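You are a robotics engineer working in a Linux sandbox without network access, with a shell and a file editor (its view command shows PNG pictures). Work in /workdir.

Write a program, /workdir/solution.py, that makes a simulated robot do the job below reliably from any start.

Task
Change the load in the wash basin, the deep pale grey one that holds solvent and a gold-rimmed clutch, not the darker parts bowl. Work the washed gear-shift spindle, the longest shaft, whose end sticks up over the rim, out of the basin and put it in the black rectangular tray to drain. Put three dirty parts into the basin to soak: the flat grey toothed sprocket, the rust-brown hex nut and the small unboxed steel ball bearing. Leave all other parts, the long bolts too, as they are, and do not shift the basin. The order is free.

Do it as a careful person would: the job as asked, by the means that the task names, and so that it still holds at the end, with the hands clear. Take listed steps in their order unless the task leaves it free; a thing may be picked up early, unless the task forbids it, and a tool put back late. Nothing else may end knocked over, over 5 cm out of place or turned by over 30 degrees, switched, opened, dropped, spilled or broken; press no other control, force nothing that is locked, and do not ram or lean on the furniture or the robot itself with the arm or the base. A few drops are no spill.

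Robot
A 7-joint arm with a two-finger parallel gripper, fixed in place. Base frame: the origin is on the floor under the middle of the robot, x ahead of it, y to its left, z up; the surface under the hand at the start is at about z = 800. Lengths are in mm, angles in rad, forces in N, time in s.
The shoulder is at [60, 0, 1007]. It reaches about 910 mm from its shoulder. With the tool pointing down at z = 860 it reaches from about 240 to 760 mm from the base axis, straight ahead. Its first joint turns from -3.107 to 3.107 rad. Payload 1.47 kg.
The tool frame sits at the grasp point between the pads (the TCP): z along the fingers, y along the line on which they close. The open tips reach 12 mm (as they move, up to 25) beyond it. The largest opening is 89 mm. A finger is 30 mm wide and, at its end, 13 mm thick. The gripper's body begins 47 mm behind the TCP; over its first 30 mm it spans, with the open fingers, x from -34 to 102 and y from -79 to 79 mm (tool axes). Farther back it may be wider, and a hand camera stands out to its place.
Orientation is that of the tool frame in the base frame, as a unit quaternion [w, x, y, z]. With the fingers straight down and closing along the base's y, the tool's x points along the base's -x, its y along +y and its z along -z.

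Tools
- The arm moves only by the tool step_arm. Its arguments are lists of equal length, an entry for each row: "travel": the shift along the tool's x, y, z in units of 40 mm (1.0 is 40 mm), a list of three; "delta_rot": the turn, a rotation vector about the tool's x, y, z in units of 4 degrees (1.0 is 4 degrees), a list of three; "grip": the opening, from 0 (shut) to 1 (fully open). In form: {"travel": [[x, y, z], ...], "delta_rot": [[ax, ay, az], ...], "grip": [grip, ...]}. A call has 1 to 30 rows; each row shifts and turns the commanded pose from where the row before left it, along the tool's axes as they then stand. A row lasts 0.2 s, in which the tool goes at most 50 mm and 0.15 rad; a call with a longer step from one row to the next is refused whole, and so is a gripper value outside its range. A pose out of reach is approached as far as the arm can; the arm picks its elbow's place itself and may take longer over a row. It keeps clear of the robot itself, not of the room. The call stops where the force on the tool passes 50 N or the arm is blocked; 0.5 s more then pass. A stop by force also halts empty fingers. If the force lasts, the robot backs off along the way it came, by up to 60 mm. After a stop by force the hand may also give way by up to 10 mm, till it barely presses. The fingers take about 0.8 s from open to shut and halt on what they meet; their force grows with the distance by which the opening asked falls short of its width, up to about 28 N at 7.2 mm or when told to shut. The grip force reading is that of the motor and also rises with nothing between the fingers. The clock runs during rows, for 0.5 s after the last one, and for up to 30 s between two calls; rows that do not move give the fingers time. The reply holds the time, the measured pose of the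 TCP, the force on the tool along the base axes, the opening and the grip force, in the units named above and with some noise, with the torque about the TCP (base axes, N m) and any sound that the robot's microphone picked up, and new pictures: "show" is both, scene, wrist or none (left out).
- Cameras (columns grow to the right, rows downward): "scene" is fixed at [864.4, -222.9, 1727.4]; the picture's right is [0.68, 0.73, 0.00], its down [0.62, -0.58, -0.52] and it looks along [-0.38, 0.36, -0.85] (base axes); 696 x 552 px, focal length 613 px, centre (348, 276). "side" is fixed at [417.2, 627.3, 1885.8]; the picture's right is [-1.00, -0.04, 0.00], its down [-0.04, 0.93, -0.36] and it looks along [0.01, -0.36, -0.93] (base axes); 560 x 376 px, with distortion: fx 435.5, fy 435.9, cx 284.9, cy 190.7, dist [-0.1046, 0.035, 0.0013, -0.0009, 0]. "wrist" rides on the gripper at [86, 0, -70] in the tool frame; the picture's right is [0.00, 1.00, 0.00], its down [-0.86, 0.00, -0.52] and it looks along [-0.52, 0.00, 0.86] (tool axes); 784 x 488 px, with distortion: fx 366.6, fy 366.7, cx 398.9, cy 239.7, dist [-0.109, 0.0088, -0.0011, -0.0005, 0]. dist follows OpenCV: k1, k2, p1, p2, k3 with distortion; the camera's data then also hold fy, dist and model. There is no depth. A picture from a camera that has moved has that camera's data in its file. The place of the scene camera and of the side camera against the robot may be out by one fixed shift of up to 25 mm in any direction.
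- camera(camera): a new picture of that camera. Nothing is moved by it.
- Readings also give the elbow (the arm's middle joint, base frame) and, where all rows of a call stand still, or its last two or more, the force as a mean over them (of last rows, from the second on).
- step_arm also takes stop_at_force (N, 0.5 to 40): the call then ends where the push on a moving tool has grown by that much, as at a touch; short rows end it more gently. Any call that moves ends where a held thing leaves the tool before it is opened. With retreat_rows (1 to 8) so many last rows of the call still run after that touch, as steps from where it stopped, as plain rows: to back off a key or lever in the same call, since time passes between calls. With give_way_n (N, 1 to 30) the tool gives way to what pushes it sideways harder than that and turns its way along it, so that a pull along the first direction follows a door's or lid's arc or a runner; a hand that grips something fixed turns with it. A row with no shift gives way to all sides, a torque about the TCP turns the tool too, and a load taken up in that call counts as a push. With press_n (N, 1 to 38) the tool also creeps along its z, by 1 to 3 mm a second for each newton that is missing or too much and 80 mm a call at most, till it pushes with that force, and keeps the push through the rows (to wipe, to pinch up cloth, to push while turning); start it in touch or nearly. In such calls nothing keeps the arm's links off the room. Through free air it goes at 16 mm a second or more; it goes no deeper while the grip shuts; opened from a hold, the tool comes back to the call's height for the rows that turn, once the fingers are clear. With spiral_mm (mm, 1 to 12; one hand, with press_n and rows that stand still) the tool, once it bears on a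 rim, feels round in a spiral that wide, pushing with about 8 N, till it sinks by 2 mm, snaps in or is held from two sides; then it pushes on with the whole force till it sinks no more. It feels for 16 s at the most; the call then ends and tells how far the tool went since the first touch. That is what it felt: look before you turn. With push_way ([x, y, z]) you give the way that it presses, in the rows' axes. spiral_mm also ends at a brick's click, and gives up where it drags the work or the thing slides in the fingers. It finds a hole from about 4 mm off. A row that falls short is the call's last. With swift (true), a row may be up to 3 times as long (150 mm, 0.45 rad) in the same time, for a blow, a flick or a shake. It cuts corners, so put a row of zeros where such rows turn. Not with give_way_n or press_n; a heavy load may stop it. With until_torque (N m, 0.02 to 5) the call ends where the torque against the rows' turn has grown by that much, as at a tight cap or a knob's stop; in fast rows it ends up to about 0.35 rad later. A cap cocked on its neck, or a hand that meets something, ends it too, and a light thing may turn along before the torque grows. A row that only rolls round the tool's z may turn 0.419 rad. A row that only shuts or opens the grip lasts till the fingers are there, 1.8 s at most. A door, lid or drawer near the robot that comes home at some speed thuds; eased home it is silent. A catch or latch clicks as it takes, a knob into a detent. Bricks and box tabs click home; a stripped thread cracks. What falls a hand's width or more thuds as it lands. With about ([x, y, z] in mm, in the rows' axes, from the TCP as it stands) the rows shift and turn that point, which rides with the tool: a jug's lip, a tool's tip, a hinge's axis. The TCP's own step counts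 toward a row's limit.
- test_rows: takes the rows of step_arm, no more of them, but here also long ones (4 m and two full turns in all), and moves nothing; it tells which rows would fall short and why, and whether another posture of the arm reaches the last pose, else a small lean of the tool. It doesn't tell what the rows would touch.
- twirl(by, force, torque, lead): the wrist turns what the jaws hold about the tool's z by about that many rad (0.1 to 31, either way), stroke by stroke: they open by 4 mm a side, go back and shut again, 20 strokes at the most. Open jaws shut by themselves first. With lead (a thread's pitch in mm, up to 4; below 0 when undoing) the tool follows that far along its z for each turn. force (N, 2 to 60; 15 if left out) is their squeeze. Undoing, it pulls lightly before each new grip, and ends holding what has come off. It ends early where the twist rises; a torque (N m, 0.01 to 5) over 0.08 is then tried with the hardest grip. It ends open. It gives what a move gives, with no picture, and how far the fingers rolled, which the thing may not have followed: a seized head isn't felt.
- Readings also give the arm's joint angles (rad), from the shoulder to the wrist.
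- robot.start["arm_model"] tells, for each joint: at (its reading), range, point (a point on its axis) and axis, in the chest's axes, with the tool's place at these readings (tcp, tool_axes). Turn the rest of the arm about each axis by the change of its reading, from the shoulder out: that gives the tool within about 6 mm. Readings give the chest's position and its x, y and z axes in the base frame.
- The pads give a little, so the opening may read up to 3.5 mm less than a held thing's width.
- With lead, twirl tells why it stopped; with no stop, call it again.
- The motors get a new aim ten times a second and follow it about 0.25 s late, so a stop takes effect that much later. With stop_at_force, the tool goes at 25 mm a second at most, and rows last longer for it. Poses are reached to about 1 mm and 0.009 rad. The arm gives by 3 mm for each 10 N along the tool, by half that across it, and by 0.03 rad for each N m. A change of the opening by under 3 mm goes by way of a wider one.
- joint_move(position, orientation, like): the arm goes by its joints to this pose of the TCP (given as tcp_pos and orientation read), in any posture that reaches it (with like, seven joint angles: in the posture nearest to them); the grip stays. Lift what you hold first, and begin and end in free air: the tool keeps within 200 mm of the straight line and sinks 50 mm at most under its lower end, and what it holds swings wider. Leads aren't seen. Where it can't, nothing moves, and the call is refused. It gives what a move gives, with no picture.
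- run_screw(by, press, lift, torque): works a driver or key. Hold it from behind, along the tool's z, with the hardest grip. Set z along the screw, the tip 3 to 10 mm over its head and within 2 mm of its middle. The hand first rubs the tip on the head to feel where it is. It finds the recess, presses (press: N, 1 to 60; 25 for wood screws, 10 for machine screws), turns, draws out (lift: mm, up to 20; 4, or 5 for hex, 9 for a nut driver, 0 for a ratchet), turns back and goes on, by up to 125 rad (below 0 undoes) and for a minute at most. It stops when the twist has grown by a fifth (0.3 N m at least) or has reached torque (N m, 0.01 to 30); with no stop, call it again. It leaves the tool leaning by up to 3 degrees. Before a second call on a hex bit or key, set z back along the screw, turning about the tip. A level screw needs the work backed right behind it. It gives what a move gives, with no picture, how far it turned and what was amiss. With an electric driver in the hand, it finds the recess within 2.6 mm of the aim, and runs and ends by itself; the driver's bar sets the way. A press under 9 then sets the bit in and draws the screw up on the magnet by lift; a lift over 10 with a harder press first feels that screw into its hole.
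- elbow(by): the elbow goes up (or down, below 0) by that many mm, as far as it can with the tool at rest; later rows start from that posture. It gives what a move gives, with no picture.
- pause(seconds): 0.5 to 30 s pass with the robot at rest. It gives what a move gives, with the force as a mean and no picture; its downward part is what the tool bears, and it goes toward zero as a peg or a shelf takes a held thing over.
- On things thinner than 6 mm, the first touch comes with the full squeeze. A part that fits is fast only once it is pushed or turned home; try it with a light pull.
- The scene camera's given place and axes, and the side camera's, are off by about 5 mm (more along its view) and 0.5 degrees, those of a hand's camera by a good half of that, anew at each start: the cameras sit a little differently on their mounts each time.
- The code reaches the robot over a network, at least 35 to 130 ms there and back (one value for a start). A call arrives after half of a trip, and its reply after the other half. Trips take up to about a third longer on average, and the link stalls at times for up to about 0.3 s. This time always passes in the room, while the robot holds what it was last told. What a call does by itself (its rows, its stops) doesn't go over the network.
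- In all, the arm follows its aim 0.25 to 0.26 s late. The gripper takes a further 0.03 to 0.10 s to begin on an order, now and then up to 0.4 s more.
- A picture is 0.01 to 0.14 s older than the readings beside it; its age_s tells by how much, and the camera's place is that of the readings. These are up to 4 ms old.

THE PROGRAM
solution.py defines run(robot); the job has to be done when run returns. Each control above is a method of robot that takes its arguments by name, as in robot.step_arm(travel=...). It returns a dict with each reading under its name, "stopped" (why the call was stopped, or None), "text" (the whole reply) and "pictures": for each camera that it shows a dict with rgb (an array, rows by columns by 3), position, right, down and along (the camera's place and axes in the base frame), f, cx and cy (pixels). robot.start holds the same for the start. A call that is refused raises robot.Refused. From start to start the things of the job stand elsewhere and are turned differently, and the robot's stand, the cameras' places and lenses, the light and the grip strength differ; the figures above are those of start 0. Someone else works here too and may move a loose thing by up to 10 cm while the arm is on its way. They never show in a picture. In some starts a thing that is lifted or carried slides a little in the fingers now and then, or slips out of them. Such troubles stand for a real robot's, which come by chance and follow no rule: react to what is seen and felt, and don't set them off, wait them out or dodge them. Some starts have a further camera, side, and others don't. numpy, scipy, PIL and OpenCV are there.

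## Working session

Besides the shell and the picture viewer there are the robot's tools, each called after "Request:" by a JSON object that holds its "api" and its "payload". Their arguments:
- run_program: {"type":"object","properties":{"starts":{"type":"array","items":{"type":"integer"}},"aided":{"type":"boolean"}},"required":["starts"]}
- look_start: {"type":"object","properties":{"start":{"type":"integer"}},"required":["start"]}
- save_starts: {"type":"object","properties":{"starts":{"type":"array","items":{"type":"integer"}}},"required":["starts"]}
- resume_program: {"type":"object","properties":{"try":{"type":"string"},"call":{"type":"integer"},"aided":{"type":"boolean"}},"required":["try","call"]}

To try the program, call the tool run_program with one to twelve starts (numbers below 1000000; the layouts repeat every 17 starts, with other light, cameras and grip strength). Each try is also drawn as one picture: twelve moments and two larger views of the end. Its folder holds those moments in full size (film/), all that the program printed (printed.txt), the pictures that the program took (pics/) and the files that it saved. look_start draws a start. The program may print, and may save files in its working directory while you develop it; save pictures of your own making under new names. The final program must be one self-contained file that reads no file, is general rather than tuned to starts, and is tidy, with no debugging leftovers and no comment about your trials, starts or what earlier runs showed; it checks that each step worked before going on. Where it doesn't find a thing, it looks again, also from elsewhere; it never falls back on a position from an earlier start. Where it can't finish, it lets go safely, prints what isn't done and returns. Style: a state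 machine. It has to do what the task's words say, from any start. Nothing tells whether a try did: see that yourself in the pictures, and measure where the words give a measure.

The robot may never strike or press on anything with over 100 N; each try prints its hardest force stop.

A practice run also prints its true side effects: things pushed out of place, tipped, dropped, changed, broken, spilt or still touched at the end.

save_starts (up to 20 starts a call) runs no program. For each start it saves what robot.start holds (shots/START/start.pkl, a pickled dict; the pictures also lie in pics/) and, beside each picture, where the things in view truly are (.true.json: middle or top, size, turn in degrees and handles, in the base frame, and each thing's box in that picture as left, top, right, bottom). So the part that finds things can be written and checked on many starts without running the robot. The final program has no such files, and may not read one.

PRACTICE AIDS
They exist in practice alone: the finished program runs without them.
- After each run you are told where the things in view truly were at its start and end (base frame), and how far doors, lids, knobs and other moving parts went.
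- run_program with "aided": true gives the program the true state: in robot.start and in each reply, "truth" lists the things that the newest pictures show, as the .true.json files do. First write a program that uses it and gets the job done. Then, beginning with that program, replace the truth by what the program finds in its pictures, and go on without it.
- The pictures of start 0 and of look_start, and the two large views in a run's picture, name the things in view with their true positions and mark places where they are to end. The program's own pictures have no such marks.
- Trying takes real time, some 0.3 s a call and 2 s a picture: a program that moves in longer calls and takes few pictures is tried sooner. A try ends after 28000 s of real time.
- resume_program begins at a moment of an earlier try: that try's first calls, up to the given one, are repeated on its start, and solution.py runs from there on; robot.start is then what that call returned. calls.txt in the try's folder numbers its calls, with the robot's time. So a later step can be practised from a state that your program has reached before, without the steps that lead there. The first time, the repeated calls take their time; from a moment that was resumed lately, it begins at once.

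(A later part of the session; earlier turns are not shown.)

```bash
cd /workdir/dev; cat src/c_find.py
```

```text
# ---------------------------------------------------------------- the things: shapes and finders

def cylinder_gap(points, centre, axis, radius, half_length):
    """Signed distance from points to a solid cylinder."""
    offset = points - centre
    along = offset @ axis
    out = np.sqrt(np.maximum(dot(offset, offset) - along ** 2, 0)) - radius
    over = np.abs(along) - half_length
    return np.hypot(np.maximum(out, 0), np.maximum(over, 0)) + np.minimum(np.maximum(out, over), 0)


def wall_gap(out, height, foot, top, rim_width):
    """Distance to a flaring wall with a rolled rim, in its cross-section (outward, upward)."""
    dx, dz = np.subtract(top, foot)
    share = np.clip(((out - foot[0]) * dx + (height - foot[1]) * dz) / (dx * dx + dz * dz), 0, 1)
    wall = np.hypot(out - foot[0] - share * dx, height - foot[1] - share * dz) - 2
    rim = np.hypot(out - np.clip(out, top[0] + 3, top[0] + rim_width - 5), height - top[1]) - 5
    return np.minimum(wall, rim)


@dataclass
class Basin:
    """The wash basin; origin is the middle of its foot."""
    origin: np.ndarray
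    RIM, HEIGHT, FLOOR_RADIUS, FLOOR = 121.0, 92.0, 89.0, 4.0
    OUTLINE = joined(circle(121.2, 90.8), circle(107.8, 92.5), circle(94.5, 14))

    def radius_of(self, points):
        return level_distance(points, self.origin)

    def encloses(self, point):
        return self.radius_of(point) < self.FLOOR_RADIUS + 2

    def gap(self, points):
        radius, height = self.radius_of(points), points[..., 2] - self.origin[2]
        return np.minimum(wall_gap(radius, height, (91, 2), (111, 87), 11),
                          np.maximum(height - self.FLOOR, radius - self.FLOOR_RADIUS))

    def refit(self, views):
        points, tangents = self.OUTLINE
        shift, score = fit_outline(
            views, lambda rows, _: (points + self.origin + np.insert(rows, 2, 0, 1)[:, None], tangents),
            [0, 0], [4, 4])
        return Basin(self.origin + np.append(shift, 0)), score

    def shown_by(self, view):
        points, tangents = self.OUTLINE
        return view.support(points[None] + self.origin, tangents, 2.5).mean() > 0.1


def basin_candidates(views):
    """Round vessels of the basin's size, the palest first."""
    chart = Chart(np.array([550, 0, BENCH + Basin.HEIGHT]), 750, 2.5)
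    found = []
    for view in views:
        for place, score in chart.peaks(chart.match(chart.edges(view), circle(Basin.RIM, 0, 200), 2), 150, 2):
            basin = Basin(place - Basin.HEIGHT * UP)
            wall = view.read(view.grey, basin.origin + circle(102, 70)[0][None])
            found.append((score * np.mean(wall) / np.mean(view.grey), basin))
    found.sort(key=lambda item: -item[0])
    distinct = []
    for _, basin in found:
        if all(other.radius_of(basin.origin) > 100 for other in distinct):
            distinct.append(basin)
    return distinct


@dataclass
class Clutch:
    """The clutch in the basin; centre is the middle of its gold rim."""
    centre: np.ndarray
    axis: np.ndarray

    def gap(self, points):
        return np.min([cylinder_gap(points, self.centre - depth * self.axis, self.axis, radius, half)
                       for depth, radius, half in ((18, 56, 13), (5, 53, 5), (0, 28, 10))], 0)


def find_clutch(views, basin):
    """Fits the gold rim, first by its colour and then by its edges. None if there is no such rim."""
    def ring(rows, outline):
        axes = turned(np.insert(rows[:, 3:], 2, 0, 1))
        return placed(outline[0], rows[:, :3], axes), outline[1] @ np.swapaxes(axes, 1, 2)

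    gold = []
    for view in views:
        yellow = 3 * (view.rgb[..., 1] - view.rgb[..., 2]) / (view.rgb.sum(2) + 30)
        yellow -= np.median(view.read(yellow, basin.origin + circle(106, 75)[0][None]))
        gold.append(cv2.GaussianBlur(np.clip(yellow / 0.1 - 0.8, 0, 1) * np.clip(view.grey / 45 - 0.9, 0, 1), (0, 0), 5))

    def cost(rows):
        points = ring(rows, circle(46, 0, 30))[0]
        return -np.mean([view.read(layer, points).mean(-1) for view, layer in zip(views, gold)], 0)

    middle, span = np.r_[basin.origin + 50 * UP, 0, 0], np.array([55, 55, 35, 50, 50])
    guess, misfit = explore(cost, middle - span, middle + span)
    if misfit > -0.45:
        return None
    rim = joined(circle(53.2), circle(39))
    row, _ = fit_outline(views, lambda rows, _: ring(rows, rim), guess, [1.5] * 5)
    return Clutch(row[:3], turned(np.append(row[3:], 0))[:, 2])


def rounded_rectangle(half_x, half_y, corner, height, step=9):
    pieces = []
    for quarter, (sx, sy) in enumerate(((1, 1), (-1, 1), (-1, -1), (1, -1))):
        angles = 90 * quarter + np.array([22.5, 45, 67.5])
        middle = np.array([sx * (half_x - corner), sy * (half_y - corner), height])
        pieces.append((middle + corner * heading(angles), heading(angles + 90)))
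    for side in (1, -1):
        for a, b in (((side * half_x, corner - half_y, height), (side * half_x, half_y - corner, height)),
                     ((corner - half_x, side * half_y, height), (half_x - corner, side * half_y, height))):
            pieces.append(straight(a, b, step))
    return joined(*pieces)


@dataclass
class Tray:
    """The drain tray; origin is the middle of its floor, and the long sides run along its y."""
    origin: np.ndarray
    axes: np.ndarray
    HALF, CORNER, HEIGHT = np.array([110.0, 161.0]), 22.0, 47.0
    OUTLINE = joined(rounded_rectangle(121, 171, 27, 45), rounded_rectangle(111, 161.5, 23, 0))

    def section(self, points):
        """How far points lie outside the floor's edge, and how high above the floor."""
        local = (points - self.origin) @ self.axes
        past = np.abs(local[..., :2]) - (self.HALF - self.CORNER)
        out = np.linalg.norm(np.maximum(past, 0), axis=-1) + np.minimum(past.max(-1), 0) - self.CORNER
        return out, local[..., 2]

    def wall_gap(self, points):
        return wall_gap(*self.section(points), (2, 0), (12, 42), 13)

    def on_floor(self, points):
        """The points of the floor's plane straight under or over the given ones."""
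        return points - (self.section(points)[1] / self.axes[2, 2])[..., None] * UP

    def holds(self, points):
        out, height = self.section(points)
        return out.max() < 8 and height.max() < self.HEIGHT + 10

    def shown_by(self, view):
        points, tangents = self.OUTLINE
        return view.support(placed(points, self.origin, self.axes)[None], tangents @ self.axes.T, 4.0).mean() > 0.1

    def walls(self):
        """The corners of the walls and rim, in short pieces."""
        corners = self.HALF * np.array([(1, 1), (-1, 1), (-1, -1), (1, -1), (1, 1)])
        foot = np.vstack([segment(a, b, 40)[:-1] for a, b in zip(corners, corners[1:])])
        rings = [np.insert(foot * (1 + out / self.HALF), 2, height, axis=1)
                 for out, height in ((-3, 0), (10, self.HEIGHT), (25, self.HEIGHT), (25, self.HEIGHT - 8))]
        sections = placed(np.stack(rings, 1), self.origin, self.axes)
        return np.hstack([sections, np.roll(sections, 1, 0)])

    def refit(self, views, spread=3.0):
        def outline(rows, _):
            axes = turned(rows[:, 3:]) @ self.axes
            return (placed(self.OUTLINE[0], self.origin + rows[:, :3], axes),
                    self.OUTLINE[1] @ np.swapaxes(axes, 1, 2))
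        row, score = fit_outline(views, outline, np.zeros(6), spread * np.array([1, 1, 1, 0.6, 0.6, 0.4]),
                                 (4, 2, 1))
        return Tray(self.origin + row[:3], turned(row[3:]) @ self.axes), score


def tray_candidates(views):
    """Rectangles of the tray's size, the clearest first."""
    chart = Chart(np.array([550, 0, BENCH + 5 + Tray.HEIGHT]), 750, 3)
    field = sum(chart.edges(view) for view in views)
    field /= np.maximum(sum(view.read(view.clear, chart.places) for view in views), 1)[..., None]
    points, tangents = rounded_rectangle(126, 176, 32, 0, 3)
    best, best_yaw = np.zeros((2, *field.shape[:2]))
    for yaw in range(-90, 90, 3):
        axes = turned(yaw * UP)
        score = chart.match(field, (points @ axes.T, tangents @ axes.T), 4)
        best, best_yaw = np.maximum(best, score), np.where(score > best, yaw, best_yaw)
    return [Tray(place - Tray.HEIGHT * UP, turned(chart.at(best_yaw, place[None, None])[0, 0] * UP))
            for place, _ in chart.peaks(best, 120, 3)]


@dataclass
class Spindle:
    """The spindle; origin is its plain end, its x runs to the splined end and its z along the hooked arm."""
    origin: np.ndarray
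    axes: np.ndarray
    LENGTH, COLLAR, RADIUS, COLLAR_RADIUS, ARM = 230.0, 169.0, 6.3, 8.3, 40.0
    BONES = np.vstack([segment((4, 0, 0), (226, 0, 0), 9), segment((170, 0, 9), (170, 0, 36), 9), [(152, 0, 32)]])

    def bones(self):
        """Points along shaft and arm; the metal lies within about RADIUS of them."""
        return placed(self.BONES, self.origin, self.axes)

    def point(self, along):
        return self.origin + along * self.axes[:, 0]

    def gap(self, points):
        return np.min([np.linalg.norm(points - bone, axis=-1) for bone in self.bones()], 0) - self.RADIUS - 1

    def shown_by(self, view):
        return spindle_scores([view], self.origin[None], self.axes[None, :, 0], 3.0)[0] > 0.05


def shaft_marks(first, last, radius, step, weight):
    """Rows of (along, sideways, towards the eye, 1 if the edge runs crosswise, weight) for a shaft's sides."""
    return [(s, side * radius, 0, 0, weight) for s in np.arange(first, last, step) for side in (1, -1)]


def shoulder_marks(along, radius):
    return [(along, k * radius, radius * np.sqrt(1 - k * k), 1, 1) for k in (-0.5, 0, 0.5)]


# An outline counts for a shaft; edges that run on beside or beyond it count against it.
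ANY_SHAFT = shaft_marks(-48, 49, 6.3, 12, 1) + shaft_marks(-48, 49, 12, 12, -0.7)
PLAIN_HALF = (shaft_marks(5, 98, 6.6, 10, 1) + shaft_marks(5, 98, 14, 20, -1)
              + shoulder_marks(0, 3) + shaft_marks(-28, -6, 6.3, 10, -2))
SPLINED_HALF = (shaft_marks(102, 158, 6.3, 6, 1.5) + shaft_marks(102, 158, 10.5, 12, -2)
                + shoulder_marks(161.5, 8.3) + shaft_marks(163, 179, 8.3, 5, 1.5) + shoulder_marks(179.5, 8.3)
                + shaft_marks(184, 230, 5.5, 6, 1.5) + shaft_marks(184, 230, 9.5, 12, -2)
                + shoulder_marks(230, 2) + shaft_marks(237, 260, 5.5, 10, -2))
HOOKED_ARM = joined(*[straight(a, b, 3) for a, b in itertools.pairwise(
    [(163.5, 0, 9), (164, 0, 29), (147, 0, 27), (147, 0, 34), (165, 0, 40), (176, 0, 38), (177.5, 0, 9)])])


def shaft_scores(views, origin, direction, blur, marks):
    """How well the views show the marks on shafts with these origins and directions (0 to 1)."""
    marks, total = np.array(marks), 0
    for view in views:
        across = unit(np.cross(direction, origin - view.eye))
        frame = np.stack([direction, across, np.cross(direction, across)], -2)
        points, tangents = origin[:, None] + marks[:, :3] @ frame, frame[:, marks[:, 3].astype(int)]
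        total += np.maximum(view.support(points, tangents, blur), 0) @ marks[:, 4]
    return total / len(views) / np.maximum(marks[:, 4], 0).sum()


def spindle_scores(views, origin, direction, blur):
    """Both halves of the spindle must show; a shorter shaft matches only one."""
    plain, splined = (shaft_scores(views, origin, direction, blur, half) for half in (PLAIN_HALF, SPLINED_HALF))
    return 0.15 * plain + 0.45 * splined + 0.4 * np.minimum(plain, splined)


def shaft_lines(views, centre, radius):
    """Guesses for the spindle's axis, from pairs of straight edges in two views: points and directions."""
    edges = []
    for view in views:
        lines = cv2.createLineSegmentDetector().detect((16 * np.sqrt(view.grey)).astype(np.uint8))[0]
        if lines is None:
            continue
        lines = lines.reshape(-1, 2, 2)
        lines = lines[ndimage.map_coordinates(view.clear, lines.mean(1).T[::-1], order=0) > 0]
        lines = lines[np.argsort(-np.linalg.norm(lines[:, 0] - lines[:, 1], axis=1))[:90]]
        if len(lines):
            edges.append((view, view.rays(lines).reshape(-1, 2, 3)))
    points, directions = [np.zeros((0, 3))], [np.zeros((0, 3))]
    for (one, a), (two, b) in itertools.combinations(edges, 2):
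        i, j, side_a, side_b = (index.ravel() for index in np.meshgrid(range(len(a)), range(len(b)), (1, -1), (1, -1)))
        na, nb = unit(np.cross(a[:, 0], a[:, 1]))[i], unit(np.cross(b[:, 0], b[:, 1]))[j]
        direction = np.cross(na, nb)
        keep = np.linalg.norm(direction, axis=1) > 0.12
        i, j, side_a, side_b, na, nb = (x[keep] for x in (i, j, side_a, side_b, na, nb))
        direction, middle = unit(direction[keep]), unit(a[i].sum(1))
        eye = one.eye + Spindle.RADIUS * side_a[:, None] * na
        point = eye + middle * ((dot(nb, two.eye - eye) + Spindle.RADIUS * side_b) / dot(nb, middle))[:, None]
        keep = ((level_distance(point, centre) < radius) & (np.abs(direction[:, 2]) < 0.85)
                & (point[:, 2] > BENCH - 5) & (point[:, 2] < BENCH + 140)
                & (dot(unit(point - two.eye), unit(b[j].sum(1))) > 0.93))
        points.append(point[keep])
        directions.append(direction[keep])
    return np.vstack(points), np.vstack(directions)


def arm_scores(views, origin, axes, blur):
    """How well the views show the hooked arm of spindles in some poses; a view counts as it faces the arm."""
    points, tangents = placed(HOOKED_ARM[0], origin, axes), HOOKED_ARM[1] @ np.swapaxes(axes, 1, 2)
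    support, seen = 0, 0.3
    for view in views:
        face_on = np.abs(dot(axes[:, :, 1], unit(points[:, 0] - view.eye)))
        support += face_on * view.support(points, tangents, blur).mean(1)
        seen += face_on
    return support / seen


def refit_spindle(views, origin, direction, support):
    """Fits the shaft, then the turn of the arm round it, then both; gives the score and the fit.

    A shaft's height shows only weakly, so one that nearly rests on the surface is drawn down onto it.
    """
    down = unit(np.cross(direction, np.cross(direction, UP)))
    first = np.column_stack([direction, np.cross(down, direction), down])

    def poses(rows):
        axes = first @ turned(rows[:, 3:] * [0, 0.7, 0.7]) @ turned(rows[:, 3:] * [4, 0, 0])
        return origin + 150 * direction + rows[:, :3] @ first.T - 150 * axes[..., 0], axes

    def cost(blur, with_arm):
        def misfit(rows):
            ends, axes = poses(rows)
            bones = placed(Spindle.BONES[(Spindle.BONES[:, 2] == 0) | with_arm], ends, axes)
            heights = bones[..., 2] - support(bones) + np.minimum(Spindle.BONES[:bones.shape[1], 2], 4) - Spindle.RADIUS
            return (0.02 * short_of(-2, heights.min(1)) + 0.004 * np.clip(heights[:, 13], 0, 15)
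                    - spindle_scores(views, ends, axes[..., 0], blur)
                    - (0.4 * arm_scores(views, ends, axes, blur) - 0.012 * axes[:, 2, 2] if with_arm else 0))
        return misfit

    row, _ = minimise(cost(1.6, False), np.zeros(6), [2] * 6, 10, 90)
    turns = np.array([(row[0] + slide, *row[1:3], turn, *row[4:]) for slide in (-4, 0, 4) for turn in range(-45, 45)])
    row, _ = minimise(cost(1.0, True), turns[cost(1.6, True)(turns).argmin()], [1.2] * 6, 10, 90)
    end, axes = poses(row[None])
    score = spindle_scores(views, end, axes[..., 0], 1.0) + 0.4 * arm_scores(views, end, axes, 1.0)
    return score[0], Spindle(end[0], axes[0])


def find_spindle(views, centre, radius, support, least_score):
    """The spindle within a radius of a place, from three or more views; None if it isn't there."""
    points, directions = shaft_lines(views, centre, radius)
    if not len(points):
        return None
    strong = shaft_scores(views, points[:30000], directions[:30000], 1.6, ANY_SHAFT)
    slide = np.tile(np.arange(0, Spindle.LENGTH, 4.0), 2)[:, None]
    signs = np.repeat([1, -1], len(slide) // 2)[:, None]
    guesses = []
    for k in np.argsort(-strong)[:120]:
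        way = signs * directions[k]
        origin = points[k] - slide * way
        sunk = short_of(BENCH, origin[:, 2] + np.minimum(Spindle.LENGTH * way[:, 2], 0))
        scores = spindle_scores(views, origin, way, 1.6) - 0.003 * sunk
        guesses.append((scores.max(), origin[scores.argmax()], way[scores.argmax()]))
    guesses.sort(key=lambda guess: -guess[0])
    fits = sorted((refit_spindle(views, origin, way, support) for _, origin, way in guesses[:8]), key=lambda fit: -fit[0])
    fits += [refit_spindle(views, fit.point(Spindle.LENGTH), -fit.axes[:, 0], support) for _, fit in fits[:3]]
    score, spindle = max(fits, key=lambda fit: fit[0])
    return spindle if score > least_score else None


def spindle_leads(changes, basin, near):
    """The middles of the largest patches near a place, outside the basin, that views show to have changed."""
    chart = Chart(near * [1, 1, 0] + (BENCH + 15) * UP, 330, 3)
    changed = np.max([view.read(view.clear, chart.places) for view in changes], 0) > 0.5
    labels, count = ndimage.label(changed & (basin.radius_of(chart.places) > Basin.RIM))
    spots = sorted((chart.places[labels == k + 1] for k in range(count)), key=len, reverse=True)
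    return [places.mean(0) for places in spots[:3] if len(places) * chart.step ** 2 > 1500]
```

```bash
cd /workdir/dev; cat lg.sh; grep -v "err \|pic " ../runs/025_start119/log.txt | cut -c1-220 | sed -n '30,200p'
```

```text
#!/bin/bash
# lg.sh run from to : condensed log between two regexes
awk "/$2/{p=1} /$3/{if(p)exit} p" /workdir/runs/$1/log.txt | grep -v "err \[" | grep -v " jm " | grep -v "op 8[89]" | grep -v soaking_path | grep -v way_off | grep -v "shown_by.*True" | sed -e 's/np.float32//; s/array//g; s/  */ /g; s/stopped in row/STOP/; s/the force on the tool changed by as much.*/guard/; s/mean force.*//; s/j3 [-0-9.]*//' | awk '/^ pic/{printf "%s",$0; next} {print}' | cut -c1-${4:-170}
FIND_BASIN 50.5 spindle
      . 29 step10 55.5 [696.6, 261.3, 993.4] F [-0.1, 0.7, -0.1] op 88.6 j3 -0.127 
      . 30 jm 56.3 [700.9, 263.0, 995.3] F [0.0, 0.5, 0.7] op 88.6 j3 -0.126 
      . 32 step6 58.2 [714.5, 166.7, 1005.0] F [-0.1, -0.5, -0.2] op 88.6 j3 -0.086 
      . 33 jm 59.1 [716.4, 168.9, 1004.1] F [0.9, 0.0, -0.1] op 88.6 j3 -0.035 
      . 35 step6 61.1 [769.4, 100.6, 1001.9] F [0.1, 0.3, 0.1] op 88.6 j3 0.019 
      . 36 jm 61.9 [769.4, 100.7, 1000.8] F [0.5, 0.4, 0.0] op 88.6 j3 0.019 
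    refit [1.1] [802.5 202.5 800. ] [802.43 204.47 800.  ] 0.51
    find_clutch [0.7] Clutch(centre=array([770.52, 239.9 , 860.68]), axis=array([-0.43,  0.42,  0.8 ])) 
CHOOSE 61.9 spindle
FIND_SPINDLE 61.9 spindle
    find_spindle [8.1] Spindle(origin=array([764.02, 125.25, 810.9 ]), axes=array([[ 0.59,  0.54,  0.6 ],       [ 0.69, -0.72, -0.03],       [ 0.41,  0.43, -0.8 ]])) 
GRASP_SPINDLE 61.9 spindle
    spindle_grasp [7.2] [858.27 244.17 892.83] [ 0.57  0.01 -0.82] 8.098324976447543
    tray_berth [1.9] [477.45 413.25 856.57] [ 0.48  0.36 -0.8 ]
      . 38 step9 87.5 [819.0, 243.0, 950.1] F [0.2, -0.1, 0.4] op 30.1 j3 -0.047 
      . 39 step1g5 88.3 [818.9, 243.0, 950.1] F [0.4, -0.8, 0.4] op 30.1 j3 -0.047  mean force: [-0.06, -0.43, -0.05]
      . 40 jm 89.1 [818.9, 243.0, 950.1] F [-0.4, 0.9, 0.3] op 30.1 j3 -0.047 
    shown_by [0.1] Spindle True
      . 42 step18g4 93.6 [859.1, 244.8, 891.1] F [-0.9, 0.4, -0.4] op 30.1 j3 -0.035 
      . 43 step1 94.8 [859.2, 244.6, 891.6] F [0.6, -0.5, 0.6] op 16.9 j3 -0.035  mean force: [-0.09, -0.38, 0.06]
      . 44 step1 95.6 [859.2, 244.6, 891.6] F [0.4, -0.2, 0.7] op 16.9 j3 -0.035  mean force: [0.53, -0.64, 0.19]
LIFT_SPINDLE 95.6 spindle
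      . 45 step28g6 101.8 [846.6, 241.6, 981.6] F [-0.6, 0.5, -2.6] op 16.9 j3 -0.096 
LAY_SPINDLE 101.8 spindle
      . 47 fault 106.0 [697.5, 344.5, 1012.0] F [0.9, 0.3, 0.1] op 0.3 j3 0.044 INJECTED the held thing left the tool mean force: [-0.11, -0.01, 0.15]
FIND_SPINDLE 106.0 spindle
      . 48 step10 109.5 [552.2, 367.4, 987.5] F [-0.3, -0.1, -0.2] op 88.7 j3 -0.094 
      . 49 jm 110.5 [554.2, 366.7, 990.9] F [0.6, 0.5, 0.3] op 88.7 j3 -0.206 
        TRUE gear-shift spindle [772.0, 266.0, 883.0] 69.0 157
      . 51 step10 113.2 [611.5, 232.6, 977.8] F [0.0, -0.4, 0.4] op 88.7 j3 0.209 
      . 52 jm 114.5 [610.1, 235.1, 979.6] F [-0.1, 0.8, -0.2] op 88.7 j3 0.382 
      . 54 step6 116.4 [715.7, 208.0, 1003.0] F [0.2, -0.2, -0.6] op 88.7 j3 0.183 
      . 55 jm 117.3 [717.0, 206.9, 1003.3] F [-0.4, -0.7, 0.7] op 88.7 j3 0.044 
      . 57 step10 120.1 [673.6, 359.5, 1022.9] F [-0.2, -0.3, 0.6] op 88.7 j3 0.047 
      . 58 jm 120.9 [673.1, 360.0, 1022.4] F [-0.5, -0.1, -1.1] op 88.7 j3 0.047 
    find_spindle [11.5] Spindle(origin=array([715.49, 168.65, 851.27]), axes=array([[ 0.36,  0.1 ,  0.93],       [ 0.89, -0.35, -0.31],       [ 0.29,  0.93, -0.22]])) 
GRASP_SPINDLE 120.9 spindle
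    spindle_grasp [7.8] [777.44 337.55 917.18] [ 0.59  0.06 -0.8 ] 8.007803406236125
    tray_berth [1.9] [473.79 437.34 850.54] [ 0.18  0.2  -0.96]
      . 60 step9 148.2 [737.3, 333.5, 975.0] F [0.0, -1.3, -0.3] op 30.6 j3 -0.068 
      . 61 step1g5 149.0 [737.1, 333.6, 974.7] F [-0.2, 0.1, -0.4] op 30.6 j3 -0.068  mean force: [0.05, 0.24, 0.04]
      . 62 jm 149.8 [736.1, 332.6, 973.4] F [0.0, -0.8, -0.5] op 30.6 j3 -0.068 
    shown_by [0.1] Spindle True
      . 64 step18g4 154.3 [777.4, 337.9, 917.9] F [1.3, -0.1, 1.9] op 30.6 j3 -0.063 
      . 65 step1 155.5 [778.7, 335.1, 925.0] F [-2.0, -3.0, 8.2] op 17.1 j3 -0.08  mean force: [-1.2, -2.25, 6.24]
      . 66 step1 156.3 [778.8, 335.1, 924.9] F [-1.8, -3.5, 9.4] op 17.1 j3 -0.082  mean force: [-1.68, -2.87, 8.42]
LIFT_SPINDLE 156.3 spindle
      . 67 step14g6 159.8 [780.7, 340.7, 958.4] F [-0.5, -0.3, -1.4] op 15.4 j3 -0.086 
LAY_SPINDLE 159.8 spindle
      . 68 step21 165.1 [474.3, 437.7, 1011.5] F [3.5, 0.4, -0.3] op 13.7 j3 0.304 
      . 69 jm 165.9 [474.1, 437.4, 1011.7] F [3.8, 0.1, -1.3] op 13.7 j3 0.304 
        TRUE gear-shift spindle [515.0, 403.0, 940.0] 143.0 93
        TRUE drain tray [444.0, 327.0, 830.0] -174.0 2
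        TRUE front sprocket [408.0, 275.0, 811.0] -170.0 2
        TRUE rusty nut [411.0, 190.0, 813.0] -170.0 2
    shown_by [0.1] Tray True
      . 71 step30g6 172.8 [474.1, 437.6, 861.7] F [0.6, 0.2, 0.3] op 1.7 j3 0.267 
FIND_SPINDLE 172.8 spindle
      . 72 step16 176.6 [347.0, 492.4, 1003.2] F [-0.4, -0.3, -0.7] op 88.4 j3 0.269 
      . 73 jm 177.6 [346.6, 491.6, 1003.8] F [-0.7, -0.2, -0.2] op 88.4 j3 0.0 
        TRUE gear-shift spindle [488.0, 330.0, 814.0] 112.0 18
        TRUE drain tray [437.0, 324.0, 829.0] -176.0 1
        TRUE front sprocket [398.0, 273.0, 812.0] -173.0 1
        TRUE rusty nut [401.0, 191.0, 816.0] -172.0 1
      . 75 step6 179.6 [346.5, 381.5, 979.4] F [-0.4, -0.9, 0.9] op 88.4 j3 0.106 
      . 76 jm 180.8 [345.7, 381.6, 979.1] F [-0.5, -0.5, 0.1] op 88.4 j3 0.253 
      . 78 step10 183.5 [457.7, 295.9, 991.3] F [-0.9, 1.2, 0.7] op 88.4 j3 -0.569 
      . 79 jm 184.7 [458.6, 293.6, 990.6] F [0.5, -0.4, -1.2] op 88.4 j3 -0.291 
      . 81 step6 186.6 [484.2, 410.9, 1021.6] F [-1.3, -0.4, -0.3] op 88.4 j3 -0.077 
      . 82 jm 187.5 [483.3, 410.3, 1022.0] F [-0.4, 0.1, 0.0] op 88.4 j3 0.03 
    find_spindle [10.1] Spindle(origin=array([543.35, 228.29, 816.95]), axes=array([[-0.39,  0.25, -0.89],       [ 0.92,  0.13, -0.37],       [ 0.03, -0.96, -0.28]])) 
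FIND_BASIN 187.5 
      . 84 step10 200.6 [699.8, 267.2, 995.5] F [0.0, 0.4, 0.5] op 88.4 j3 -0.155 
      . 85 jm 201.6 [701.0, 264.9, 995.3] F [-0.1, 0.4, -1.3] op 88.4 j3 -0.091 
      . 87 step6 203.7 [717.3, 171.8, 1004.6] F [0.3, 0.4, -0.2] op 88.4 j3 -0.054 
      . 88 jm 204.7 [715.7, 170.3, 1004.0] F [-0.1, -0.2, 0.7] op 88.4 j3 0.003 
      . 90 step6 206.7 [769.8, 101.3, 1000.0] F [-0.9, 0.6, 0.0] op 88.4 j3 0.012 
      . 91 jm 207.5 [769.6, 101.6, 1000.3] F [0.3, 0.4, -0.3] op 88.4 j3 0.012 
    refit [1.0] [802.43 204.47 800.  ] [802.39 204.47 800.  ] 0.54
    find_clutch [0.7] Clutch(centre=array([769.09, 238.79, 859.91]), axis=array([-0.43,  0.39,  0.81])) 
CHOOSE 207.5 
FINISH 207.5 
      . 93 step14 212.8 [407.4, -2.5, 1131.9] F [0.1, -0.2, 0.4] op 88.4 j3 -0.019 
      . 94 jm 213.6 [408.7, -0.3, 1132.0] F [0.2, -0.4, -0.2] op 88.4 j3 -0.002 
```

```bash
cd /workdir/dev; ./lg.sh 025_start118 "fault" "FINISH" 200 | head -150
```

```text
 . 47 fault 110.5 [623.7, 377.6, 1006.5] F [-0.6, 0.2, 0.2] op 0.0  INJECTED the held thing left the tool 
FIND_SPINDLE 110.5 spindle
 pic 13 TRUE gear-shift spindle [661.0, 352.0, 806.0] 68.0 10
 pic 14 pic 15 pic 16 find_spindle [11.1] Spindle(origin=([721.16, 449.9 , 806.97]), axes=([[-0.39, 0.91, -0.11], [-0.92, -0.39, 0.07], [ 0.02, 0.13, 0.99]])) 
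GRASP_SPINDLE 125.5 spindle
 spindle_grasp [8.2] [670.98 332.06 822.27] [ 0.05 0.13 -0.99] -1.5100801152383636
DRAG_SPINDLE 125.5 spindle
 open_way [0.0] [0.88 0.48 0. ]
 tip_pose [0.2] (([674.09, 339.55, 840.31]), ([ 0., 0., -1.]), ([-0.02, -1. , 0. ]))
 . 60 step9 149.3 [668.9, 337.6, 923.5] F [0.6, 0.1, -0.2] op 0.0  
 . 61 step3g5 150.6 [673.2, 340.3, 910.5] F [-0.3, 0.3, 0.5] op 0.0  
 pic 17 . 64 step13g3 154.9 [673.5, 339.8, 850.7] F [-0.6, 0.1, -0.3] op 0.0  
 . 65 step14g2.5 157.6 [673.8, 339.9, 838.9] F [0.2, -0.1, 1.0] op 0.0  STOP 11: guard
 . 66 step17 159.7 [691.3, 348.6, 839.2] F [-1.5, -0.4, 6.6] op 0.0  out of reach, approached as far as the arm can: row 7 (row 7: the arm is stretched; short by 1.0 mm and 0.0 rad)
 . 67 step5 160.7 [690.0, 347.8, 839.2] F [1.0, -0.1, 0.6] op 0.0  out of reach, approached as far as the arm can: row 1 (row 1: the arm is stretched; short by 6.0 mm and 0.0 rad)
RECOVER 160.7 spindle
 . 68 step5g10 162.3 [688.6, 347.5, 855.5] F [0.7, 0.2, 0.4] op 0.0  out of reach, approached as far as the arm can: row 5 (row 5: the arm is stretched; short by 4.0 mm and 0.0 rad)
RECOVER 162.3 spindle
 . 69 step5g10 163.9 [687.2, 346.8, 871.0] F [0.1, 0.3, -0.3] op 0.0  out of reach, approached as far as the arm can: row 5 (row 5: the arm is stretched; short by 5.0 mm and 0.0 rad)
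RECOVER 163.9 spindle
 . 70 step4g10 165.2 [685.7, 345.3, 880.6] F [-0.5, 0.2, -0.2] op 0.0  out of reach, approached as far as the arm can: row 3 (row 3: the arm is stretched; short by 6.0 mm and 0.0 rad)
RECOVER 165.2 spindle
 . 71 step4g10 166.4 [684.8, 345.0, 890.2] F [0.3, -0.7, -0.7] op 0.0  out of reach, approached as far as the arm can: row 3 (row 3: the arm is stretched; short by 5.0 mm and 0.0 rad)
RECOVER 166.4 spindle
 . 72 step4g10 168.0 [682.7, 344.3, 909.4] F [-0.2, 0.0, -0.2] op 0.0  
CHOOSE 168.0 spindle
FIND_SPINDLE 168.0 spindle
 pic 18 TRUE gear-shift spindle [676.0, 360.0, 806.0] 68.0 10
 pic 19 pic 20 pic 21 find_spindle [11.0] Spindle(origin=([736.11, 453.56, 811.21]), axes=([[-0.4 , 0.9 , -0.17], [-0.92, -0.4 , 0.05], [-0.02, 0.18, 0.98]])) 
GRASP_SPINDLE 182.2 spindle
 spindle_grasp [7.5] [690.12 351.11 823.15] [ 0.09 -0.05 -1. ] -0.6303112676804616
DRAG_SPINDLE 182.2 spindle
 open_way [0.0] [0.88 0.48 0. ]
 tip_pose [0.2] (([654.57, 265.53, 837.25]), ([ 0., 0., -1.]), ([-0.2 , -0.98, 0. ]))
 . 85 step9 204.9 [655.2, 265.8, 924.5] F [-0.2, 0.0, 0.1] op 0.0  
 . 86 step4g5 206.4 [654.2, 265.9, 906.9] F [-0.2, -0.2, 0.2] op 0.0  
 pic 22 . 89 step13g3 210.6 [654.9, 265.4, 847.4] F [0.6, -0.6, 0.6] op 0.0  
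 . 90 step14g2.5 213.2 [654.5, 265.6, 837.3] F [-0.6, 0.0, 1.1] op 0.0  STOP 10: guard
 . 91 step17 217.3 [698.1, 291.5, 837.2] F [-7.8, -1.8, 9.1] op 0.0  
 . 92 step5 218.9 [698.4, 288.7, 890.6] F [-0.3, 0.5, 0.0] op 0.0  
FIND_SPINDLE 218.9 spindle
 pic 23 TRUE gear-shift spindle [703.0, 385.0, 806.0] 77.0 10
 TRUE wash basin [828.0, 207.0, 846.0] 83.0 0
 pic 24 pic 25 pic 26 find_spindle [10.8] Spindle(origin=([697.61, 268.42, 804.29]), axes=([[ 0.18, 0.11, -0.98], [ 0.98, -0. , 0.18], [ 0.02, -0.99, -0.11]])) 
GRASP_SPINDLE 232.6 spindle
 spindle_grasp [8.6] [726.63 423.93 826.19] [ 0.09 0.47 -0.88] 4.302944763845403
 tray_berth [2.1] [491.99 402.09 843.65] [-0.16 0.43 -0.89]
 . 105 step9 262.4 [720.1, 391.0, 928.9] F [0.4, 0.2, -0.4] op 30.0  
 . 106 step9g5 264.9 [720.0, 390.5, 887.0] F [-0.4, -1.2, -0.6] op 30.0  
 pic 27 . 109 step18g4 270.5 [725.9, 421.5, 830.9] F [0.2, 0.6, 0.2] op 30.0  STOP 18: guard
 . 110 step1 271.3 [725.5, 420.4, 831.7] F [0.5, 0.2, -0.2] op 30.0  
 . 111 step1 272.2 [725.7, 420.4, 832.0] F [0.2, 0.2, 0.4] op 30.0  
 . 112 step7 274.2 [719.1, 390.0, 888.3] F [-0.5, 0.0, -0.2] op 30.0  
FIND_SPINDLE 274.2 spindle
 pic 28 pic 29 pic 30 pic 31 find_spindle [9.7] Spindle(origin=([695.04, 269.51, 804.8 ]), axes=([[ 0.2 , 0.11, -0.97], [ 0.98, -0.01, 0.2 ], [ 0.01, -0.99, -0.11]])) 
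GRASP_SPINDLE 288.4 spindle
 spindle_grasp [7.8] [726.42 425.56 826.45] [ 0.1 0.45 -0.89] 4.271077644408933
 tray_berth [2.0] [491.55 402.89 844.01] [-0.15 0.42 -0.9 ]
 . 125 step9 315.2 [718.5, 393.8, 930.7] F [0.9, -0.1, -0.3] op 30.5  
 . 126 step9g5 317.6 [718.1, 394.3, 888.2] F [-0.1, -0.2, 0.2] op 30.5  
 pic 32 . 129 step18g4 323.2 [726.3, 423.2, 831.7] F [-0.6, -0.8, 1.7] op 30.5  STOP 18: guard
 . 130 step1 324.1 [724.9, 422.8, 833.0] F [0.0, -0.5, 0.3] op 30.5  
 . 131 step1 324.9 [725.1, 422.7, 833.0] F [0.5, -0.6, -0.6] op 30.5  
 . 132 step7 327.0 [718.3, 394.6, 888.9] F [-0.2, 0.0, 0.9] op 30.5  
FIND_SPINDLE 327.0 spindle
 pic 33 pic 34 pic 35 pic 36 find_spindle [10.1] Spindle(origin=([741.65, 485.74, 810.26]), axes=([[-0.21, 0.98, 0.03], [-0.98, -0.21, -0.01], [-0. , -0.03, 1. ]])) 
GRASP_SPINDLE 340.8 spindle
 spindle_grasp [8.1] [714.71 369.15 829.45] [ 0.1 0.13 -0.99] 8.003999249115395
 tray_berth [2.0] [512.75 347.09 844.25] [ 0.12 -0.1 -0.99]
 . 145 step9 368.1 [701.1, 356.4, 929.9] F [-1.3, -0.4, 0.8] op 30.1  
 . 146 step7g5 370.1 [707.6, 359.1, 898.7] F [0.3, 0.0, -0.6] op 30.1  
 pic 37 . 149 step18g4 375.5 [715.5, 370.2, 828.9] F [0.5, 0.1, -0.5] op 30.1  
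 . 150 step1 376.8 [715.1, 370.4, 828.6] F [0.3, 0.3, -0.7] op 15.8  
 . 151 step1 377.6 [715.1, 370.4, 828.6] F [-1.6, 0.4, 0.8] op 15.8  
LIFT_SPINDLE 377.6 spindle
 . 152 step30g6 384.2 [704.6, 369.6, 926.4] F [0.2, 0.1, -3.4] op 14.1  
 . 153 step4g6 385.7 [702.6, 369.2, 940.9] F [0.0, -0.8, -2.0] op 14.1  
LAY_SPINDLE 385.7 spindle
 . 154 step26 391.6 [513.1, 346.5, 978.4] F [0.4, 0.4, -1.4] op 13.2  
 pic 38 TRUE gear-shift spindle [531.0, 344.0, 948.0] -62.0 27
 . 157 step25g6 398.3 [512.2, 345.7, 856.0] F [-0.3, -0.9, 0.8] op 14.0  
 . 158 step15g2 400.5 [513.1, 346.5, 842.0] F [0.5, 0.7, -0.3] op 14.0  STOP 8: guard
 . 159 step1 401.6 [513.2, 346.5, 842.1] F [0.5, -0.4, 0.4] op 34.1  
 . 160 step6 403.4 [507.4, 349.2, 901.5] F [-0.1, 0.0, -0.6] op 34.1  
CHECK_SPINDLE 403.4 spindle
 pic 39 TRUE gear-shift spindle [533.0, 341.0, 820.0] -64.0 6
 pic 40 pic 41 find_spindle [7.7] Spindle(origin=([468.54, 436.07, 817.72]), axes=([[ 0.45, -0.02, 0.89], [-0.89, -0.03, 0.44], [ 0.02, -1. , -0.03]])) 
FIND_BASIN 415.6 
 pic 42 pic 43 pic 44 refit [0.9] [803.22 204.79 800. ] [826.75 206.91 800. ] 0.51
 find_clutch [0.6] Clutch(centre=([798.44, 244.88, 859.18]), axis=([-0.36, 0.43, 0.83])) 
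CHOOSE 433.3 
```

```bash
cd /workdir/dev; ./lg.sh 025_start117 "fault" "FINISH" 190 | grep -v "step[0-9]* " | head -120
```

```text
 . 47 fault 104.2 [664.2, 364.8, 1008.6] F [-0.3, 0.4, -0.6] op 0.0  INJECTED the held thing left the tool 
FIND_SPINDLE 104.2 spindle
 pic 13 TRUE gear-shift spindle [686.0, 251.0, 815.0] 57.0 164
 pic 14 pic 15 pic 16 find_spindle [10.0] None 
SEARCH_SPINDLE 119.2 spindle
 pic 17 pic 18 pic 19 pic 20 pic 21 spindle_leads [0.0] [([670.31, 254.75, 815. ], dtype=float32), ([918.6 , 299.11, 815. ], dtype=float32), ([657.62, 470.61, 815. ], dtype=float32)] 
FIND_SPINDLE 152.8 spindle
 pic 22 pic 23 pic 24 pic 25 find_clutch [1.5] Clutch(centre=([771.54, 240.4 , 859.76]), axis=([-0.42, 0.4 , 0.82])) 
 find_spindle [11.2] None 
 pic 26 pic 27 pic 28 pic 29 find_spindle [10.6] None 
 pic 30 pic 31 pic 32 pic 33 find_spindle [10.9] None 
SEARCH_SPINDLE 220.6 spindle
 pic 34 pic 35 pic 36 pic 37 pic 38 spindle_leads [0.0] [([671.25, 257.31, 815. ], dtype=float32), ([917.87, 299.86, 815. ], dtype=float32)] 
FIND_SPINDLE 255.1 spindle
 pic 39 pic 40 pic 41 pic 42 find_clutch [1.5] Clutch(centre=([771.49, 240.34, 859.23]), axis=([-0.41, 0.39, 0.82])) 
 find_spindle [11.0] None 
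 pic 43 pic 44 pic 45 pic 46 find_spindle [10.7] None 
SEARCH_SPINDLE 298.9 spindle
 pic 47 pic 48 pic 49 pic 50 pic 51 spindle_leads [0.0] [([670.23, 254.91, 815. ], dtype=float32), ([917.69, 298.51, 815. ], dtype=float32), ([798.83, 53.41, 815. ], dtype=float32)] 
FIND_SPINDLE 333.4 spindle
 pic 52 pic 53 pic 54 pic 55 find_clutch [1.5] Clutch(centre=([771.35, 240.65, 859.25]), axis=([-0.41, 0.39, 0.82])) 
 find_spindle [10.2] None 
 pic 56 pic 57 pic 58 pic 59 find_spindle [10.0] None 
 pic 60 pic 61 pic 62 pic 63 find_spindle [9.2] None 
SEARCH_SPINDLE 401.6 spindle
 pic 64 pic 65 pic 66 pic 67 pic 68 spindle_leads [0.0] [([670.9 , 254.99, 815. ], dtype=float32), ([918.63, 298.37, 815. ], dtype=float32)] 
FIND_SPINDLE 435.9 spindle
 pic 69 pic 70 pic 71 pic 72 find_clutch [1.5] Clutch(centre=([771.66, 240.26, 859.41]), axis=([-0.42, 0.39, 0.82])) 
 find_spindle [10.2] None 
 pic 73 pic 74 pic 75 pic 76 find_spindle [9.9] None 
SEARCH_SPINDLE 478.6 spindle
 pic 77 pic 78 pic 79 pic 80 pic 81 spindle_leads [0.0] [([669.38, 253.42, 815. ], dtype=float32), ([917.94, 298.48, 815. ], dtype=float32), ([655.56, 472.18, 815. ], dtype=float32)] 
FIND_SPINDLE 512.2 spindle
 pic 82 pic 83 pic 84 pic 85 find_clutch [1.5] Clutch(centre=([771.38, 240.3 , 859.26]), axis=([-0.41, 0.39, 0.82])) 
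 find_spindle [8.8] None 
 pic 86 pic 87 pic 88 pic 89 find_spindle [9.4] Spindle(origin=([614.76, 159.64, 809.94]), axes=([[ 0.53, 0.19, 0.83], [ 0.85, -0.1 , -0.52], [-0.01, 0.98, -0.21]])) 
GRASP_SPINDLE 553.1 spindle
 spindle_grasp [8.0] [680.28 264.85 822.56] [-0.02 -0.04 -1. ] -1.4805629064544519
DRAG_SPINDLE 553.1 spindle
 open_way [0.0] [0.12 0.99 0. ]
 tip_pose [0.7] (([675.49, 271.32, 838.93]), ([ 0.15, -0.08, -0.98]), ([-0.46, -0.89, 0. ]))
 . 280 step4g5 576.5 [664.6, 275.6, 907.6] F [-0.9, 0.1, -1.0] op 0.1  
 pic 90 . 283 step12g3 580.4 [674.3, 271.2, 849.2] F [0.5, 0.7, -0.1] op 0.1  
 . 284 step14g2.5 581.9 [674.1, 271.2, 846.5] F [0.0, -0.1, 0.5] op 0.1  STOP 5: guard
FIND_SPINDLE 587.2 spindle
 pic 91 TRUE gear-shift spindle [696.0, 289.0, 806.0] 53.0 170
 pic 92 pic 93 pic 94 find_spindle [9.9] None 
SEARCH_SPINDLE 601.7 spindle
 pic 95 pic 96 pic 97 pic 98 pic 99 spindle_leads [0.0] [([687.18, 300.97, 815. ], dtype=float32), ([918.24, 298.69, 815. ], dtype=float32)] 
FIND_SPINDLE 635.2 spindle
 pic 100 pic 101 pic 102 pic 103 find_clutch [1.3] Clutch(centre=([771.54, 240.34, 859.99]), axis=([-0.42, 0.4 , 0.82])) 
 find_spindle [9.3] None 
 pic 104 pic 105 pic 106 pic 107 find_spindle [10.9] Spindle(origin=([620.6 , 201.47, 819.34]), axes=([[ 0.57, 0.25, 0.78], [ 0.82, -0.11, -0.56], [-0.05, 0.96, -0.27]])) 
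GRASP_SPINDLE 677.2 spindle
 spindle_grasp [7.5] [688. 300.64 825.3 ] [ 0.08 -0.12 -0.99] -1.1829498954958697
DRAG_SPINDLE 677.2 spindle
 open_way [0.0] [-0.18 0.98 0. ]
 tip_pose [0.2] (([687.92, 307.49, 843.74]), ([ 0., 0., -1.]), ([-0.57, -0.82, 0. ]))
 . 339 step3g5 701.8 [687.8, 306.4, 913.5] F [-1.0, 0.0, -0.4] op 0.2  
 pic 108 . 342 step13g3 705.9 [687.5, 306.6, 854.1] F [-0.2, -0.5, -0.5] op 0.2  
 . 343 step14g2.5 709.2 [688.3, 306.2, 838.1] F [-0.6, -0.3, -0.1] op 0.2  STOP 14: guard
FIND_SPINDLE 714.8 spindle
 pic 109 TRUE gear-shift spindle [691.0, 335.0, 813.0] 54.0 157
 pic 110 pic 111 pic 112 find_spindle [10.1] Spindle(origin=([617.45, 245.69, 812.52]), axes=([[ 0.56, -0.37, 0.74], [ 0.83, 0.29, -0.48], [-0.04, 0.88, 0.47]])) 
GRASP_SPINDLE 730.6 spindle
 spindle_grasp [7.8] [705.77 380.03 824.41] [ 0.14 0.06 -0.99] 2.4573094844818115
 tray_berth [2.1] [489.75 414.52 837.83] [ 0. 0.15 -0.99]
 . 359 step8g5 760.3 [695.8, 376.2, 892.6] F [-0.4, 0.1, -0.4] op 29.9  
 pic 113 . 362 step18g4 765.4 [704.7, 379.1, 831.4] F [0.2, -0.1, 0.2] op 29.9  STOP 18: guard
FIND_SPINDLE 769.2 spindle
 pic 114 TRUE gear-shift spindle [696.0, 332.0, 806.0] 54.0 170
 pic 115 pic 116 pic 117 find_spindle [10.3] None 
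SEARCH_SPINDLE 783.3 spindle
 pic 118 pic 119 pic 120 pic 121 pic 122 spindle_leads [0.0] [([689.88, 345.01, 815. ], dtype=float32), ([918.03, 298.02, 815. ], dtype=float32), ([654.91, 471.73, 815. ], dtype=float32)] 
FIND_SPINDLE 817.3 spindle
 pic 123 pic 124 pic 125 pic 126 find_clutch [1.4] Clutch(centre=([771.4 , 240.54, 859.41]), axis=([-0.42, 0.39, 0.82])) 
 find_spindle [10.3] None 
 pic 127 pic 128 pic 129 pic 130 find_spindle [11.1] Spindle(origin=([614. , 249.51, 808.16]), axes=([[ 0.6 , 0.11, 0.79], [ 0.8 , -0.08, -0.6 ], [-0. , 0.99, -0.13]])) 
GRASP_SPINDLE 859.5 spindle
 spindle_grasp [8.9] [712.71 383.75 827.42] [ 0.17 0.05 -0.98] 5.06878109212721
 tray_berth [2.0] [491.89 419.83 848.33] [-0.26 0.06 -0.96]
 . 418 step8g5 891.0 [699.8, 380.5, 896.0] F [0.5, -0.6, 0.1] op 29.9  
 pic 131 . 421 step18g4 896.4 [712.0, 383.3, 831.4] F [0.2, 0.3, 1.1] op 29.9  STOP 18: guard
LIFT_SPINDLE 899.1 spindle
 . 425 step30g6 905.7 [717.6, 377.2, 933.2] F [-0.1, 1.0, -2.6] op 16.3  
 . 426 step7g6 907.9 [713.5, 374.9, 958.5] F [-1.0, -0.5, -2.1] op 16.3  
LAY_SPINDLE 907.9 spindle
 pic 132 TRUE gear-shift spindle [520.0, 379.0, 965.0] 116.0 150
 . 430 step28g6 918.6 [493.1, 420.4, 859.6] F [-0.1, -0.3, -2.3] op 16.3  
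 . 431 step15g2 919.9 [493.0, 420.1, 856.6] F [-0.5, -0.2, -0.9] op 16.3  STOP 4: guard
CHECK_SPINDLE 922.6 spindle
 pic 133 TRUE gear-shift spindle [521.0, 379.0, 819.0] 116.0 174
 pic 134 pic 135 find_spindle [7.6] Spindle(origin=([554.66, 268.5 , 818.68]), axes=([[-0.42, 0.08, 0.9 ], [ 0.91, 0.04, 0.42], [-0. , 1. , -0.09]])) 
FIND_BASIN 934.2 
 pic 136 pic 137 pic 138 refit [1.2] [803.35 205.57 800. ] [803.45 205.52 800. ] 0.56
 find_clutch [0.7] Clutch(centre=([771.76, 240.27, 859.2 ]), axis=([-0.41, 0.38, 0.82])) 
CHOOSE 951.1 
```

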